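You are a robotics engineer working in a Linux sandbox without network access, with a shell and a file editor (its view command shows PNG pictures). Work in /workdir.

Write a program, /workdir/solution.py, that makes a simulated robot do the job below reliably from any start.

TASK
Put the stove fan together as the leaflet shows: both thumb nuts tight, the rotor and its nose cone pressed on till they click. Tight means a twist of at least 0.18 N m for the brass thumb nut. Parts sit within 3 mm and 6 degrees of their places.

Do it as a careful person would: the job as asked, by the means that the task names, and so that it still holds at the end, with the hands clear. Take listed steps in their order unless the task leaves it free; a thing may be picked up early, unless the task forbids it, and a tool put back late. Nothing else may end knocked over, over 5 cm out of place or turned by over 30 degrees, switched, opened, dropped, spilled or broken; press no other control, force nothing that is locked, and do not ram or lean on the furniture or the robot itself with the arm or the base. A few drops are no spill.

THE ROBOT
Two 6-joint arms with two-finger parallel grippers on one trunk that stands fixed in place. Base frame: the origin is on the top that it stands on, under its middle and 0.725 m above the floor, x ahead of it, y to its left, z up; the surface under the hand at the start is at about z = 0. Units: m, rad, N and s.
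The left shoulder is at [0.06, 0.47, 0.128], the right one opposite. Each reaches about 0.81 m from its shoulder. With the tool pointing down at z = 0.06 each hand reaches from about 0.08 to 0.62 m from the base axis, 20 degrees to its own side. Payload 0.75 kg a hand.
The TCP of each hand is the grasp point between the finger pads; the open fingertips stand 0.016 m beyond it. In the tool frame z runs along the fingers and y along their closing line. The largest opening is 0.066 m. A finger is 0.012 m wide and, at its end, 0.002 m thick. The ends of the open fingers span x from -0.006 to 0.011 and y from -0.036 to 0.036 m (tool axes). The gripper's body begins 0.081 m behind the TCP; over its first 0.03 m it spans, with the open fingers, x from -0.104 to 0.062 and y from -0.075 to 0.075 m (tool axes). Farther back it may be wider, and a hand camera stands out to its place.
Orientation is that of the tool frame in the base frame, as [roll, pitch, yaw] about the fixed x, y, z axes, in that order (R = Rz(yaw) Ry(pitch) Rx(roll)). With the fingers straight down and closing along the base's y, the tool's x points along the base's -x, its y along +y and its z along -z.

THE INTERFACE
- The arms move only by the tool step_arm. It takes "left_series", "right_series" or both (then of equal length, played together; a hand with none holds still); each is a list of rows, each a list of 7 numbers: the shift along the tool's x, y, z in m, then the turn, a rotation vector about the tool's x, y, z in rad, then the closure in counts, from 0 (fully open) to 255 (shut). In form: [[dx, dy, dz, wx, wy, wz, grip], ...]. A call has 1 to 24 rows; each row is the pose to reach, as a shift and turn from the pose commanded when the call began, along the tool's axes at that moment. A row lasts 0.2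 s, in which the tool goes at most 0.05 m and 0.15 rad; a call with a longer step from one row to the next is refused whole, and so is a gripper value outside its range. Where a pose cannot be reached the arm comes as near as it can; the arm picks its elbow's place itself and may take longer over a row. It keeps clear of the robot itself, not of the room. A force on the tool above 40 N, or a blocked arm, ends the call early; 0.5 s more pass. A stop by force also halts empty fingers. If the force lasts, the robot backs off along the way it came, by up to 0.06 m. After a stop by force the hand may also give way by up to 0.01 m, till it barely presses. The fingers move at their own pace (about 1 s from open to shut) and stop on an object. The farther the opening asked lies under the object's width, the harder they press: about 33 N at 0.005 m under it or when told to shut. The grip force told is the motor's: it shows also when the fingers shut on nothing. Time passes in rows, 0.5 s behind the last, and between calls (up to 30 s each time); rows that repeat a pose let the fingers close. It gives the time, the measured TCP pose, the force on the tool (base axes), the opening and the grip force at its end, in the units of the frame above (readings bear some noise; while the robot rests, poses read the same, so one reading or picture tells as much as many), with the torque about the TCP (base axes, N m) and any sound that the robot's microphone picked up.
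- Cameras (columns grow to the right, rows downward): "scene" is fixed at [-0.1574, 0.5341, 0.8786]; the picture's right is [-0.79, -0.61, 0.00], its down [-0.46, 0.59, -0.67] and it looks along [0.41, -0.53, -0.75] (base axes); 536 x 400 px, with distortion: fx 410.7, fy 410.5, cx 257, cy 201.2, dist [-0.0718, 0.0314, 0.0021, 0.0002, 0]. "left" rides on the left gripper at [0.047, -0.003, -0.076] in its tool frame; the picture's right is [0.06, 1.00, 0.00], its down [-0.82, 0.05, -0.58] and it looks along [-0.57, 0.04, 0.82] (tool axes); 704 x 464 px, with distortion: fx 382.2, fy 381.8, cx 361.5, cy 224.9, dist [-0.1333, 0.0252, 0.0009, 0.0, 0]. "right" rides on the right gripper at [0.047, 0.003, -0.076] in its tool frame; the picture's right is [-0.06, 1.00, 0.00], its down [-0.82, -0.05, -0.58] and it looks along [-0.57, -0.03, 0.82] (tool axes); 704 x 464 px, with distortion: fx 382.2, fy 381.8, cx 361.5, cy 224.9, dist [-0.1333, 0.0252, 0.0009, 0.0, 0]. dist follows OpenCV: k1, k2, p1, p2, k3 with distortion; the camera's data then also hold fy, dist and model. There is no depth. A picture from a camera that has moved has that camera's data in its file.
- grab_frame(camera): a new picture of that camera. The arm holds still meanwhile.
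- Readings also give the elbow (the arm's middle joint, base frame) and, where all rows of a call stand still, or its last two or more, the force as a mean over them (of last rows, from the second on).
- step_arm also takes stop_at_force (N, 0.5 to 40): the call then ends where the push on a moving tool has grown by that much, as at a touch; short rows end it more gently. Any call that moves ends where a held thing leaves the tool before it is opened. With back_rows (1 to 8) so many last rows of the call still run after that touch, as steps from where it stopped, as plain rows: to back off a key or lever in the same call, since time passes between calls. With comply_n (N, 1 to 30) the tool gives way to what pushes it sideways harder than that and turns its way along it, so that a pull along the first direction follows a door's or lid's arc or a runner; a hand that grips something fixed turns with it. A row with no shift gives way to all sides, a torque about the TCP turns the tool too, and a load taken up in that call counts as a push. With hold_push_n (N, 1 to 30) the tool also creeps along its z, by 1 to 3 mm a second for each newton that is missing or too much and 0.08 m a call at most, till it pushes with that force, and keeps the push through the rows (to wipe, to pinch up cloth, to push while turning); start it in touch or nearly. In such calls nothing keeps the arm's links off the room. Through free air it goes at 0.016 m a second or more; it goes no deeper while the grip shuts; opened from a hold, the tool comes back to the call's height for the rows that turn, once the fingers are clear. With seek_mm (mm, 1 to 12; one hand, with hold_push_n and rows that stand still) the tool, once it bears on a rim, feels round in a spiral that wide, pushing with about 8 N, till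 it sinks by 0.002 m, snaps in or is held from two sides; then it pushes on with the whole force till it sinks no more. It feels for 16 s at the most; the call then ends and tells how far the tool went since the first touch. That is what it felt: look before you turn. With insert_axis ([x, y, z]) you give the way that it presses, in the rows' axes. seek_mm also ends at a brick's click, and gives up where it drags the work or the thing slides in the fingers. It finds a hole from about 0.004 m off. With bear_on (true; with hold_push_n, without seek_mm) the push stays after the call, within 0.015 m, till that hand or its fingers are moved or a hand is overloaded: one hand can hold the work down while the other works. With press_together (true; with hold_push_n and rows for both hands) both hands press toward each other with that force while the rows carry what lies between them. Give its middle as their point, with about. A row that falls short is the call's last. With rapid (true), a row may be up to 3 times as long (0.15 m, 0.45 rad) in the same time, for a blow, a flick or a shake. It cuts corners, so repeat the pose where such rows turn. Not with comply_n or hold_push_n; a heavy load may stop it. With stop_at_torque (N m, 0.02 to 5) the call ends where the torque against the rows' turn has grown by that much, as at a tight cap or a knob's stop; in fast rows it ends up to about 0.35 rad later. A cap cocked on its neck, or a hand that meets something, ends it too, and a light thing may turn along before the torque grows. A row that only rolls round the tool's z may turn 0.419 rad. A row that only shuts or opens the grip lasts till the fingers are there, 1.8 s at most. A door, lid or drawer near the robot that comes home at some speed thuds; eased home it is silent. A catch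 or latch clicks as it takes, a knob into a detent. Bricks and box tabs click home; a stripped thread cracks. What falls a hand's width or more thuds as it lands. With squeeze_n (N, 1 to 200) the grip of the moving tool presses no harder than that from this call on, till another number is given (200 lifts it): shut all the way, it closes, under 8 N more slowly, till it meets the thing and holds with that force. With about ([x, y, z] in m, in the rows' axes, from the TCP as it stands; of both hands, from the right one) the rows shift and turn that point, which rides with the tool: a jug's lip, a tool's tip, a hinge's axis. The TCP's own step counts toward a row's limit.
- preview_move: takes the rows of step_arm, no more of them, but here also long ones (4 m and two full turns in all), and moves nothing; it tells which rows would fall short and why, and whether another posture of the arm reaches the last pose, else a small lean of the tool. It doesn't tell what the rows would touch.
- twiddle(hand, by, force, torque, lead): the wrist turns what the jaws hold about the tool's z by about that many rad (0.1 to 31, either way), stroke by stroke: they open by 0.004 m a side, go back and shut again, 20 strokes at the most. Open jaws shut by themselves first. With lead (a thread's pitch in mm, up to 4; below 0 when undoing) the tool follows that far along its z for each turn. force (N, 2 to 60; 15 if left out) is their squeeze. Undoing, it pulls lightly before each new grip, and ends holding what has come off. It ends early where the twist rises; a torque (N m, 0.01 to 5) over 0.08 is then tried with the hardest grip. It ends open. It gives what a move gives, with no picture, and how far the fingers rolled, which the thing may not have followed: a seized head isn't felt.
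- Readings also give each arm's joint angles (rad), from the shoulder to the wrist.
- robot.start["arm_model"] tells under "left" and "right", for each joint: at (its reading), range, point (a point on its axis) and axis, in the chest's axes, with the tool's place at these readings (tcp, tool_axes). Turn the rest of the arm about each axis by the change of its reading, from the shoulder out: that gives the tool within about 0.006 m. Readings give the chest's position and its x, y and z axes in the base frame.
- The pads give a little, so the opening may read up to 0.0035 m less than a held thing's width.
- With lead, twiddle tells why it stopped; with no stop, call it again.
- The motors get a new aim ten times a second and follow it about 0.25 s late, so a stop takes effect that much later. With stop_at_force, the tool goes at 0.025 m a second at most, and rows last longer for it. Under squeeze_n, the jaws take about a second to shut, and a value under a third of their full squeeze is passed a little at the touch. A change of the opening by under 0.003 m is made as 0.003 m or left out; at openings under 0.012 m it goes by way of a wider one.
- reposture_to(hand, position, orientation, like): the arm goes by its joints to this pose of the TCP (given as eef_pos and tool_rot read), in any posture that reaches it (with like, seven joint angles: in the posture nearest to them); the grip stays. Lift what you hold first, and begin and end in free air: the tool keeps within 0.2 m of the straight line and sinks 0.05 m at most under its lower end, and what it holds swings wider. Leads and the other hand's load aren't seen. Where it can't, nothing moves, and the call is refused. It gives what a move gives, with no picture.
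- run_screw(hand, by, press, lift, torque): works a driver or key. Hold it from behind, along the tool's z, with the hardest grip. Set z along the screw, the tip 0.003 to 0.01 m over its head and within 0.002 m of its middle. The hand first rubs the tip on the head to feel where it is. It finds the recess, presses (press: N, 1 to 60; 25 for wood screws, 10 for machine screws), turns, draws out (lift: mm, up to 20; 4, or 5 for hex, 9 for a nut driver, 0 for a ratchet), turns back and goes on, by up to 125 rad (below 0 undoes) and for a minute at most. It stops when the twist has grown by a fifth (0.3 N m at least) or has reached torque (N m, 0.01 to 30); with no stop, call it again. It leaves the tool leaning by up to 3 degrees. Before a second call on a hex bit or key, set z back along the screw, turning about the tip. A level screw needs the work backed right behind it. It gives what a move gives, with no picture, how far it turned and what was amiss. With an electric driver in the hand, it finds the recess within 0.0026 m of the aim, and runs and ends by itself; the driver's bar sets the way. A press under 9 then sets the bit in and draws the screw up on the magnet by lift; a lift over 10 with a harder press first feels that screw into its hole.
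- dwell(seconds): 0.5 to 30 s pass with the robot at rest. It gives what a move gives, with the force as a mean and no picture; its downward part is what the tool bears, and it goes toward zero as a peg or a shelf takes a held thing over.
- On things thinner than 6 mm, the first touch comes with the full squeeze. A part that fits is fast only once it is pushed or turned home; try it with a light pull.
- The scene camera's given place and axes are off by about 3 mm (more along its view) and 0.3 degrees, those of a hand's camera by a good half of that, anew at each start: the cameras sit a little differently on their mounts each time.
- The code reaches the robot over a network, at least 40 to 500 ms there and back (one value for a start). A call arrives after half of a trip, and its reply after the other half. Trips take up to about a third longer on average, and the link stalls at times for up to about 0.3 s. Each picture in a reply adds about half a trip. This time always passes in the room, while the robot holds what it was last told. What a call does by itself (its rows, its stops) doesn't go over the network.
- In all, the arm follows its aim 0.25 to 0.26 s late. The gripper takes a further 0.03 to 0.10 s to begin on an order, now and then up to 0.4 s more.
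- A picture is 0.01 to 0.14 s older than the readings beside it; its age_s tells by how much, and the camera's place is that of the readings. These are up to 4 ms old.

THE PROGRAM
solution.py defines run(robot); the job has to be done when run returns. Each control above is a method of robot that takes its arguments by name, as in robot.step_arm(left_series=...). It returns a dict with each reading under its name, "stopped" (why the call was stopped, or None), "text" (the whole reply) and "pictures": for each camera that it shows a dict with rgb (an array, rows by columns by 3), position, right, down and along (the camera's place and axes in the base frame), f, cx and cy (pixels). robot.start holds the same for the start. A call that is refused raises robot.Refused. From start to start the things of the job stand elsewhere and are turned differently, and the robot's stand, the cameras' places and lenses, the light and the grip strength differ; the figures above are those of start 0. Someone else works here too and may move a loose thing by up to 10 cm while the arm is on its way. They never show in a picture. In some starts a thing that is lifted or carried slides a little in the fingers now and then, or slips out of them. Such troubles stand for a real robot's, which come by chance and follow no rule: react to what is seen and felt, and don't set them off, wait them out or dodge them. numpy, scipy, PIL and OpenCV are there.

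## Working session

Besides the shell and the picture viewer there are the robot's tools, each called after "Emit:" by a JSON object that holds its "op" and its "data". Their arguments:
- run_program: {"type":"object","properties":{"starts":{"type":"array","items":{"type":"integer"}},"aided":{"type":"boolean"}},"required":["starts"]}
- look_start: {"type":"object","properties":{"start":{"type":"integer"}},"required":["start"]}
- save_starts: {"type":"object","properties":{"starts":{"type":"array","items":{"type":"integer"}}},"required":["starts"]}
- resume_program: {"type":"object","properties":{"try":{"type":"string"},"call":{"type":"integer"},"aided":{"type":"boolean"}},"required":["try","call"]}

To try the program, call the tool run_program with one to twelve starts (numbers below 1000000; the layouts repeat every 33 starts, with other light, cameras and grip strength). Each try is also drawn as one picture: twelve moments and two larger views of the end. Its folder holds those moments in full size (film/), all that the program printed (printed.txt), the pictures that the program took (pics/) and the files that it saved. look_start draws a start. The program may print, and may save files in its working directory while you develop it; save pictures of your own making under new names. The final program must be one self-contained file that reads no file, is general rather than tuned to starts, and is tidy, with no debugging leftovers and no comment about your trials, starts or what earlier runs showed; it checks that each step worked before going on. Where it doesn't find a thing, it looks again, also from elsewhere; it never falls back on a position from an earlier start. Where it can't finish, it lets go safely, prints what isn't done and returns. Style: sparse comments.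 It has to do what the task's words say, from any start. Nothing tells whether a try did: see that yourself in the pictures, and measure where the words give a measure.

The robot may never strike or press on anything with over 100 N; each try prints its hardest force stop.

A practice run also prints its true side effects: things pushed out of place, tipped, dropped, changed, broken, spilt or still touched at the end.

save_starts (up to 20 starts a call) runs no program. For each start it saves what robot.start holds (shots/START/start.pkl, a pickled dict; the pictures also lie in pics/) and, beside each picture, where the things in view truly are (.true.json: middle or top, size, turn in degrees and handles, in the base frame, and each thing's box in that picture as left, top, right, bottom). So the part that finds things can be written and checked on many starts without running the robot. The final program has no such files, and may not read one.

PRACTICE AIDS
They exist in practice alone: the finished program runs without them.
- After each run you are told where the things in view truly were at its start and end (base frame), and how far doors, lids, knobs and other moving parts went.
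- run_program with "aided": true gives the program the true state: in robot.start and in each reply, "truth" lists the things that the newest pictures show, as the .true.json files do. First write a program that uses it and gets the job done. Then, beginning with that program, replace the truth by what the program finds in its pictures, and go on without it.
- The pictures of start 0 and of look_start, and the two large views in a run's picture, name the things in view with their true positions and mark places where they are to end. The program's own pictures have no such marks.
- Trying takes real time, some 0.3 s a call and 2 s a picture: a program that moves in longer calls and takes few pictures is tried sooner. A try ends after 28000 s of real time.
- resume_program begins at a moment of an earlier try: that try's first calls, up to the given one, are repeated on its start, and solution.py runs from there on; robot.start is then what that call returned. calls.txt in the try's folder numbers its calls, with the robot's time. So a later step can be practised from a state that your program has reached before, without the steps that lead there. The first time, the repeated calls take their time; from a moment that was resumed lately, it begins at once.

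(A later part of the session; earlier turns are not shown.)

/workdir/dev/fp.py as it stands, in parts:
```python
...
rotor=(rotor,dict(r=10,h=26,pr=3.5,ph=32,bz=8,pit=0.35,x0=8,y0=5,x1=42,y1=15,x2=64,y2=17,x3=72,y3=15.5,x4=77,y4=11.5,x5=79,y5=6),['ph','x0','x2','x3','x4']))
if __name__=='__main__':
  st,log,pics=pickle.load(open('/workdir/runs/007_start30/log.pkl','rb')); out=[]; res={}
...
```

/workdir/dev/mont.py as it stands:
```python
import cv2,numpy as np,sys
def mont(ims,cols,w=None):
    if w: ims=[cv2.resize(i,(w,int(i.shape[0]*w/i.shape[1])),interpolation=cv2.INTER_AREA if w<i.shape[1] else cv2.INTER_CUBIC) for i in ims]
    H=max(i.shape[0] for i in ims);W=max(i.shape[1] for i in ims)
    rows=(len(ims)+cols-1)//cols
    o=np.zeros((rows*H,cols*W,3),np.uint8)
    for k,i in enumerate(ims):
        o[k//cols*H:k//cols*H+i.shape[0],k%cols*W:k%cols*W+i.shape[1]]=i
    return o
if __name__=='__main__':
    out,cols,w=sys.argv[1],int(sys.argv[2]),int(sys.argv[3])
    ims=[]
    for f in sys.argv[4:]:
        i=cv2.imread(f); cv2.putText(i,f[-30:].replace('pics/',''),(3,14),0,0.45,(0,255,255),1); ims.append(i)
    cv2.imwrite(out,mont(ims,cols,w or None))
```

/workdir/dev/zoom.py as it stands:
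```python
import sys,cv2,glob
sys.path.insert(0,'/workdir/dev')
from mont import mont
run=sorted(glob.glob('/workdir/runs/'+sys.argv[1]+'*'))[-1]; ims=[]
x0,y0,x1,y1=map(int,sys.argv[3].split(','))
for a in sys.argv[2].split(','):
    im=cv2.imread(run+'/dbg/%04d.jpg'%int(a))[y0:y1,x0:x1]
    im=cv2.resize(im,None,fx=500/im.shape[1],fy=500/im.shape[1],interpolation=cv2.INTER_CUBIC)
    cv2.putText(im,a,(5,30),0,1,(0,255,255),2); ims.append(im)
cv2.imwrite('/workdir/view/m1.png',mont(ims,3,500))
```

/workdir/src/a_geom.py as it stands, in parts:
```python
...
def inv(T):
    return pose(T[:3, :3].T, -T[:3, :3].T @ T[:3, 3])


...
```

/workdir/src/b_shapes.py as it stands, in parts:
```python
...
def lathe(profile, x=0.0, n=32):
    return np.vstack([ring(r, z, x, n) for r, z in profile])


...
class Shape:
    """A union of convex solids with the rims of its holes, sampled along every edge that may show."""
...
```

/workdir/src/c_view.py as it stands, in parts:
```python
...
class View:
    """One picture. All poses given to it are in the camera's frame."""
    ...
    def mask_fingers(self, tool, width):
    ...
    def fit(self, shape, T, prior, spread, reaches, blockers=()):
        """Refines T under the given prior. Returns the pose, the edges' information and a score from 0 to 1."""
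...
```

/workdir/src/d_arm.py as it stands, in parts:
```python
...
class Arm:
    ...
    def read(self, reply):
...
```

View /workdir/view/m1.png

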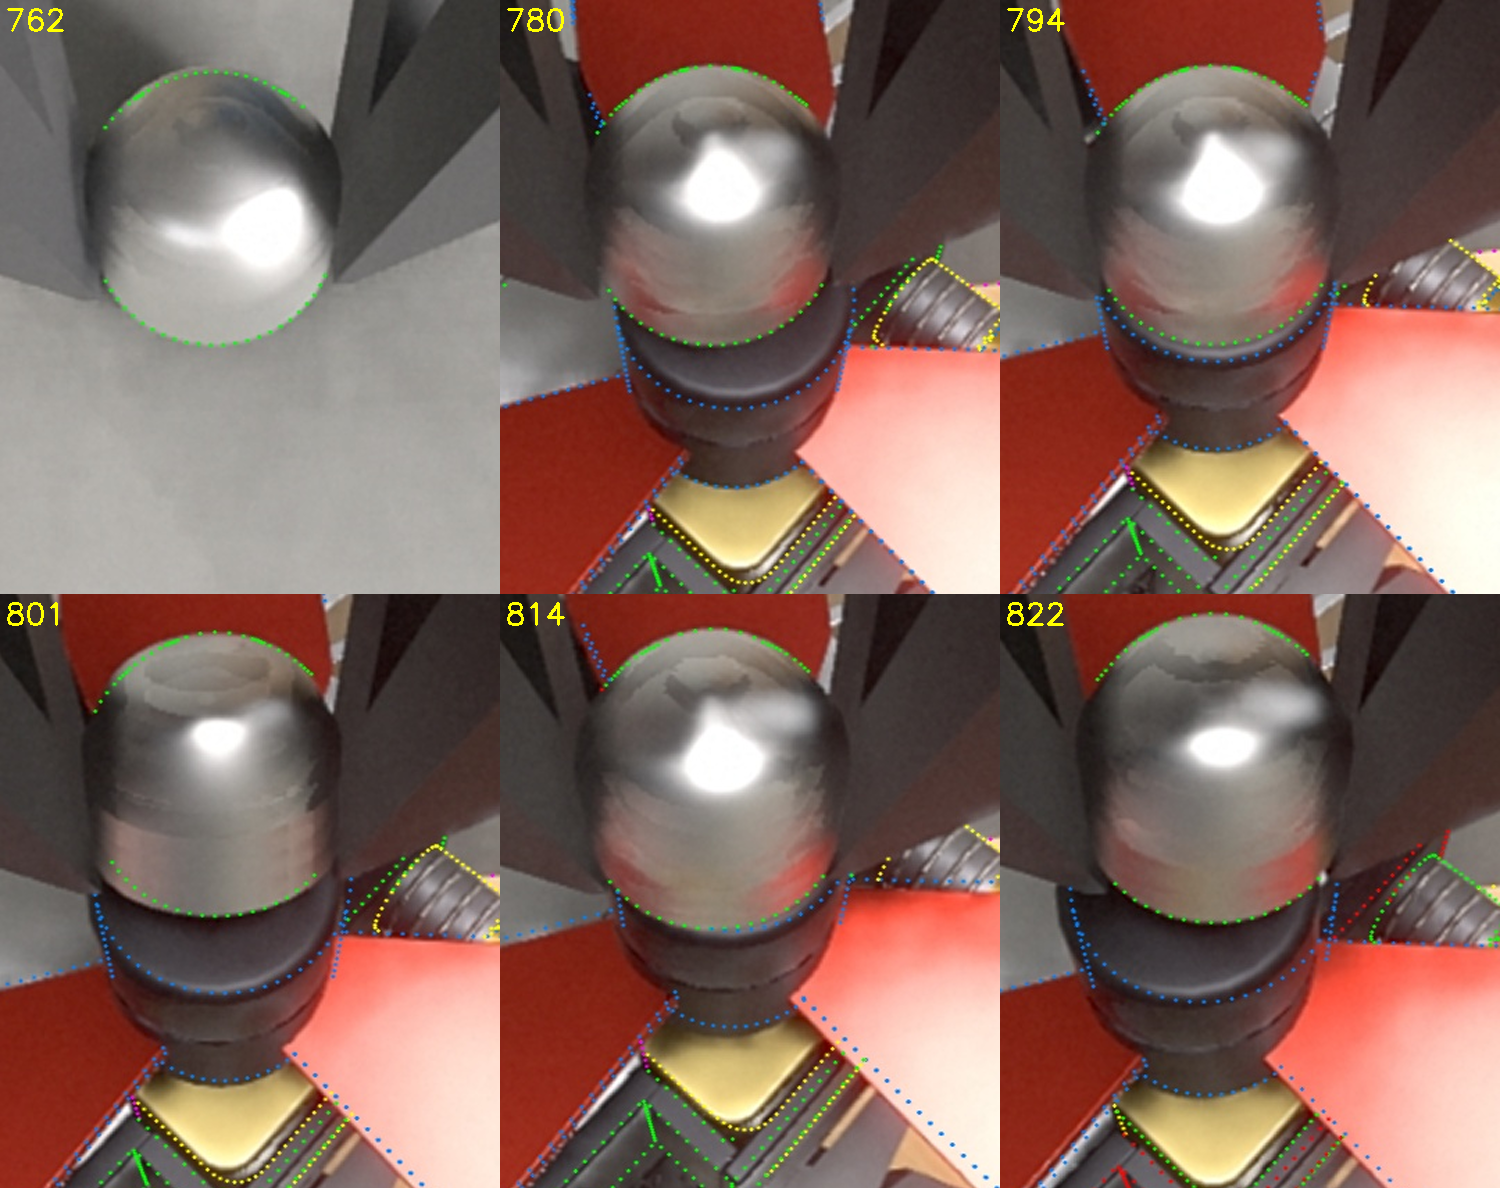

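```bash
cd /workdir/dev; ls ../runs/024_start12/dbg | grep pkl | head -8 | tr '\n' ' '; python3 - <<'EOF'
import pickle,numpy as np,glob
np.set_printoptions(precision=1,suppress=True,linewidth=200)
from scipy.spatial.transform import Rotation as R
fs=sorted(glob.glob('/workdir/runs/024_start12/dbg/*.pkl')); print()
for f in fs[:2]+['/workdir/runs/024_start12/dbg/%04d.pkl'%n for n in (699,704,733,751,756,759,761,793)]:
    d=pickle.load(open(f,'rb'))
    S=[T for k,T,m in d['things'] if k=='stand'][0]; o=''
    for k,T,m in d['things']:
        if m and k in('sink','motor','rotor'):
            X=np.linalg.inv(S)@T; o+=' %s %s'%(k,X[:3,3]*1e3)
            if k=='motor': o+=str(R.from_matrix(X[:3,:3]).as_rotvec()*1e3)
    print(f[-7:-4],'stand',S[:3,3]*1e3,S[:2,2]*1e3,o)
EOF
```

```text
0666.pkl 0668.pkl 0673.pkl 0675.pkl 0680.pkl 0687.pkl 0689.pkl 0691.pkl 
666 stand [199.6 -14.    0.1] [-0.3 -0.5]  sink [ -0.7   0.7 113.1] motor [ -0.6   0.7 135.1][43.1 -6.8  4.6]
668 stand [199.4 -13.8   0.1] [-0.3 -0.5]  sink [ -0.8   0.7 113. ] motor [ -0.7   0.7 135. ][43.2 -6.6  4.7]
699 stand [199.3 -14.    0.1] [-0.3 -0.3]  sink [ -0.7   0.7 113. ] motor [ -0.6   0.6 134.9][42.9 -6.7  4.7]
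704 stand [199.3 -16.7  -0.8] [-0.5 -4.4]  sink [ -0.7   0.7 112.9] motor [ -0.6   0.6 134.9][43.  -6.   4.8]
733 stand [200.3 -24.8  -0.3] [-1.6 -9. ]  sink [ -0.7   0.7 113. ] motor [ -0.6   0.6 134.9][43.  -5.   4.9]
751 stand [200.3 -25.2   0.4] [-1.9 -1.9]  sink [ -0.7   0.6 113. ] motor [ -0.6   0.6 134.8][42.9 -5.   5.1]
756 stand [200.3 -24.9   0.8] [-0.7 -5.2]  rotor [ -1.4 -25.2 146.1] sink [ -0.7   0.6 113. ] motor [ -0.6   0.6 134.9][42.9 -5.   5. ]
759 stand [200.3 -24.8   0.8] [-0.6 -4.2]  rotor [ -1.4 -25.2 146.1] sink [ -0.7   0.6 113. ] motor [ -0.6   0.6 134.9][42.9 -5.1  5. ]
761 stand [200.1 -24.8   0.8] [-0.7 -4.2]  rotor [ -1.3 -25.2 146.1] sink [ -0.7   0.6 113. ] motor [ -0.6   0.6 134.9][42.8 -5.2  5. ]
793 stand [199.9 -25.2   0.5] [-0.4 -1.9]  rotor [ -1.3 -25.5 146. ] sink [ -0.7   0.6 112.9] motor [ -0.6   0.6 134.9][43.  -5.   5.3]
```

```bash
cd /workdir/dev; python3 zoom.py 024 759,761,773,789,793,808 530,480,850,840
```

```text
(no output)
```

View /workdir/view/m1.png

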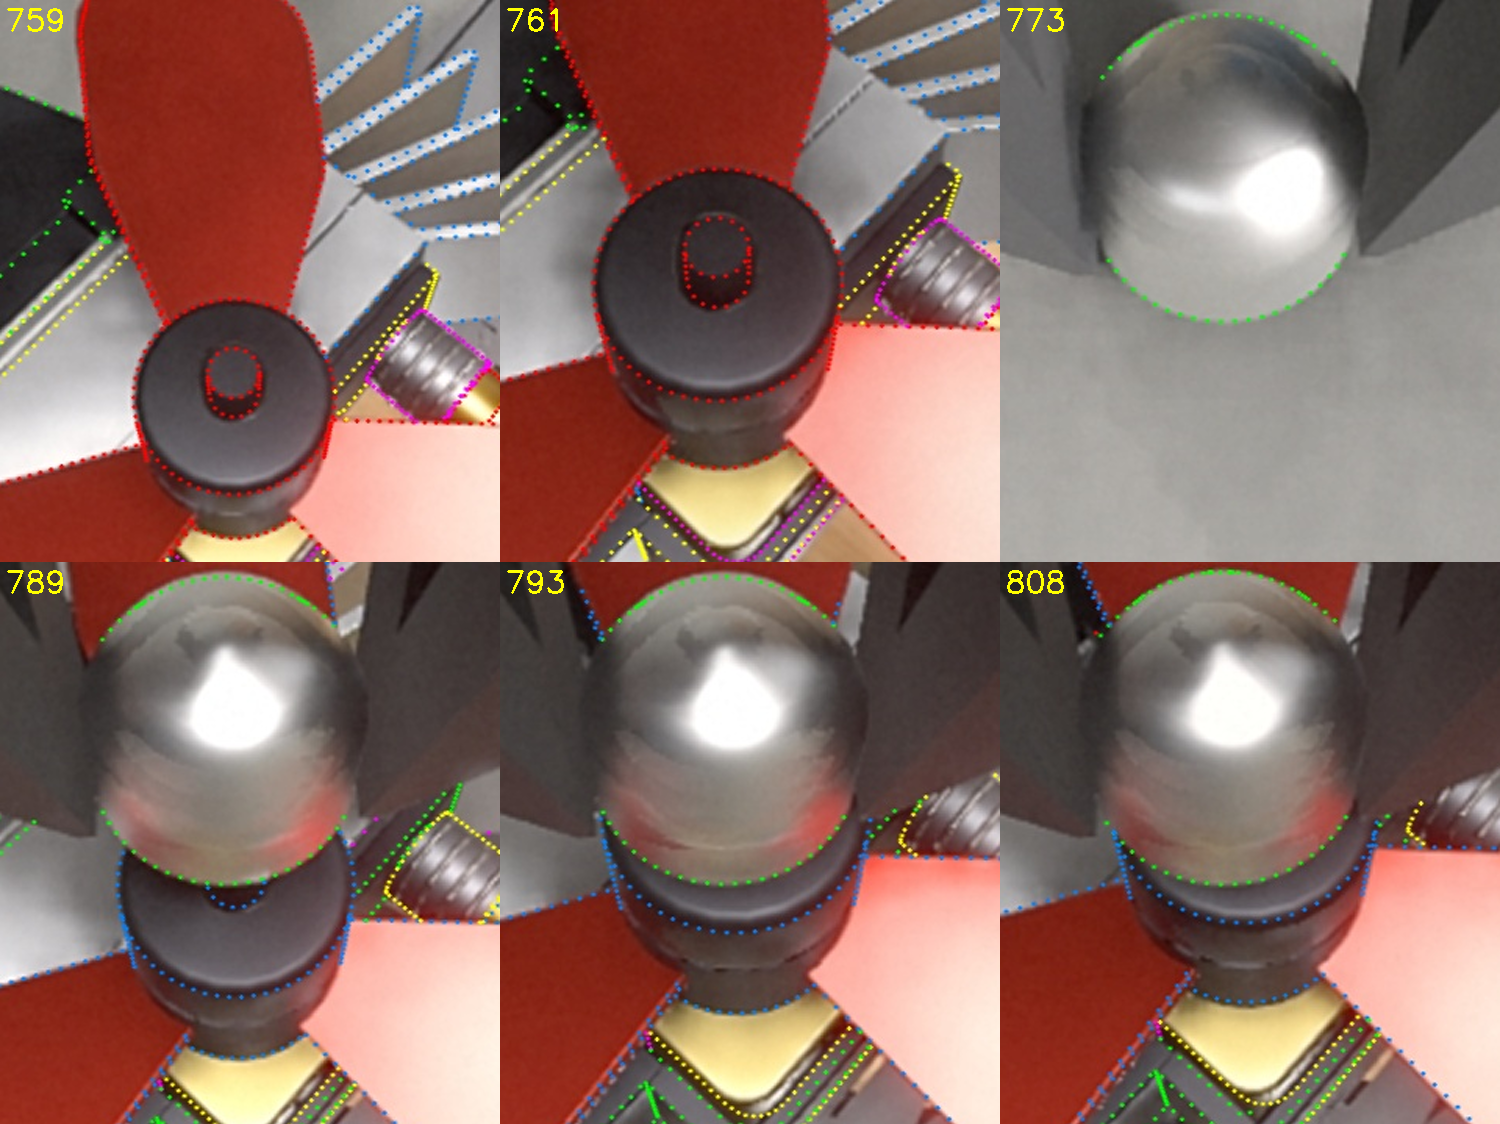

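```bash
cd /workdir/dev; ls ../runs/024_start12/pics | sed -n '1,4p'; ls ../runs/024_start12/pics | grep -c png; grep -h -A12 -i '"nose cone"' ../shots/12/pics/*scene.true.json 2>/dev/null | tr -d ' \n' | cut -c1-300; echo; cat > cone.py <<'EOF'
import sys,glob,pickle,json,cv2,numpy as np
exec(''.join(open(f).read() for f in sorted(glob.glob('/workdir/src/[a-c]_*.py'))))
np.set_printoptions(precision=2,suppress=True,linewidth=200)
from scipy.optimize import least_squares
def load(run,n):
    run=glob.glob('/workdir/runs/'+run+'*')[0]
    d=pickle.load(open(run+'/dbg/%04d.pkl'%n,'rb'))
    names=sorted(glob.glob(run+'/dbg/*.pkl')); pics=sorted(glob.glob(run+'/pics/*.png'))
    f=pics[len(pics)-len(names)+names.index(run+'/dbg/%04d.pkl'%n)]
    j=json.load(open(f[:-4]+'.json')); j=j.get('camera',j) if isinstance(j.get('camera'),dict) else j
    j['rgb']=cv2.imread(f)[...,::-1]
    v=View(j); v.mask_fingers(inv(d['lens']),d['width']); return v,d,f
if __name__=='__main__':
  for run,n0,ns in (('024',773,(766,768,773,779,787,789,793)),('023',762,(762,776,778,780))):
    hold=load(run,n0)[1]['hold']
    for prof in ([(11,0),(11,9.7),(9.1,13),(6.1,17),(2,19)],[(11,0),(11,9.7),(10.2,13),(7,17),(2,19)],[(11.15,0),(11.15,9.7),(9.8,13),(6.6,17),(2,19)],[(11,0),(11,10.8),(9.8,13),(6.6,17),(2,19)]):
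        sh=Shape([lathe(prof)],step=1.0); o=[]
        for n in ns:
            v,d,f=load(run,n)
            T=inv(d['lens'])@hold if d['held'] else inv(d['eye'])@[T for k,T,m in d['things'] if k=='cone'][0]
            F,_,s=v.fit(sh,T,T,np.diag(np.array([3,3,3,1e-2,1e-2,1e-2])**2*1e-6),(6,4,3,2,2))
            o.append('%.1f/%.2f'%((inv(T)@F)[2,3]*1e3,s))
        print(run,prof[1:3],*o)
EOF
python3 cone.py
```

```text
727_right.json
727_right.png
729_right.json
729_right.png
85
{"time_s":0.0,"things":[{"name":"stovefanstand","centre":[0.192,-0.126,0.087],"size":[0.12,0.085,0.175],"yaw":-87.0,"tilt":0,"foot_top_z":[0.0,0.175],"box":[284,183,329,224]},{"name":"thermoelectrictile","centre":[0.321,0.231,0.016],"size":[0.04,0.04,0.004],"yaw":-61.0,"tilt":0,"foot_top_z":[0.014,0

024 [(11, 9.7), (9.1, 13)] 1.6/0.77 1.2/0.76 0.9/0.88 2.1/0.88 2.1/0.87 2.1/0.93 1.9/0.94
024 [(11, 9.7), (10.2, 13)] 1.1/0.74 0.8/0.69 -2.0/0.87 -1.2/0.89 -1.1/0.88 -1.2/0.93 -1.3/0.90
024 [(11.15, 9.7), (9.8, 13)] -0.2/0.77 -0.4/0.76 -1.1/0.89 -0.4/0.92 -0.5/0.92 -0.4/0.97 -0.6/0.97
024 [(11, 10.8), (9.8, 13)] 0.1/0.76 -0.4/0.75 -1.0/0.89 -0.1/0.90 -0.1/0.89 -0.0/0.94 -0.1/0.94
023 [(11, 9.7), (9.1, 13)] 0.3/0.87 2.2/0.91 2.2/0.93 2.1/0.94
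023 [(11, 9.7), (10.2, 13)] -1.9/0.85 -1.0/0.92 -1.0/0.95 -1.1/0.92
023 [(11.15, 9.7), (9.8, 13)] -0.8/0.85 -0.4/0.94 -0.3/0.98 -0.4/0.98
023 [(11, 10.8), (9.8, 13)] -0.9/0.87 0.1/0.92 0.1/0.94 0.0/0.95
```

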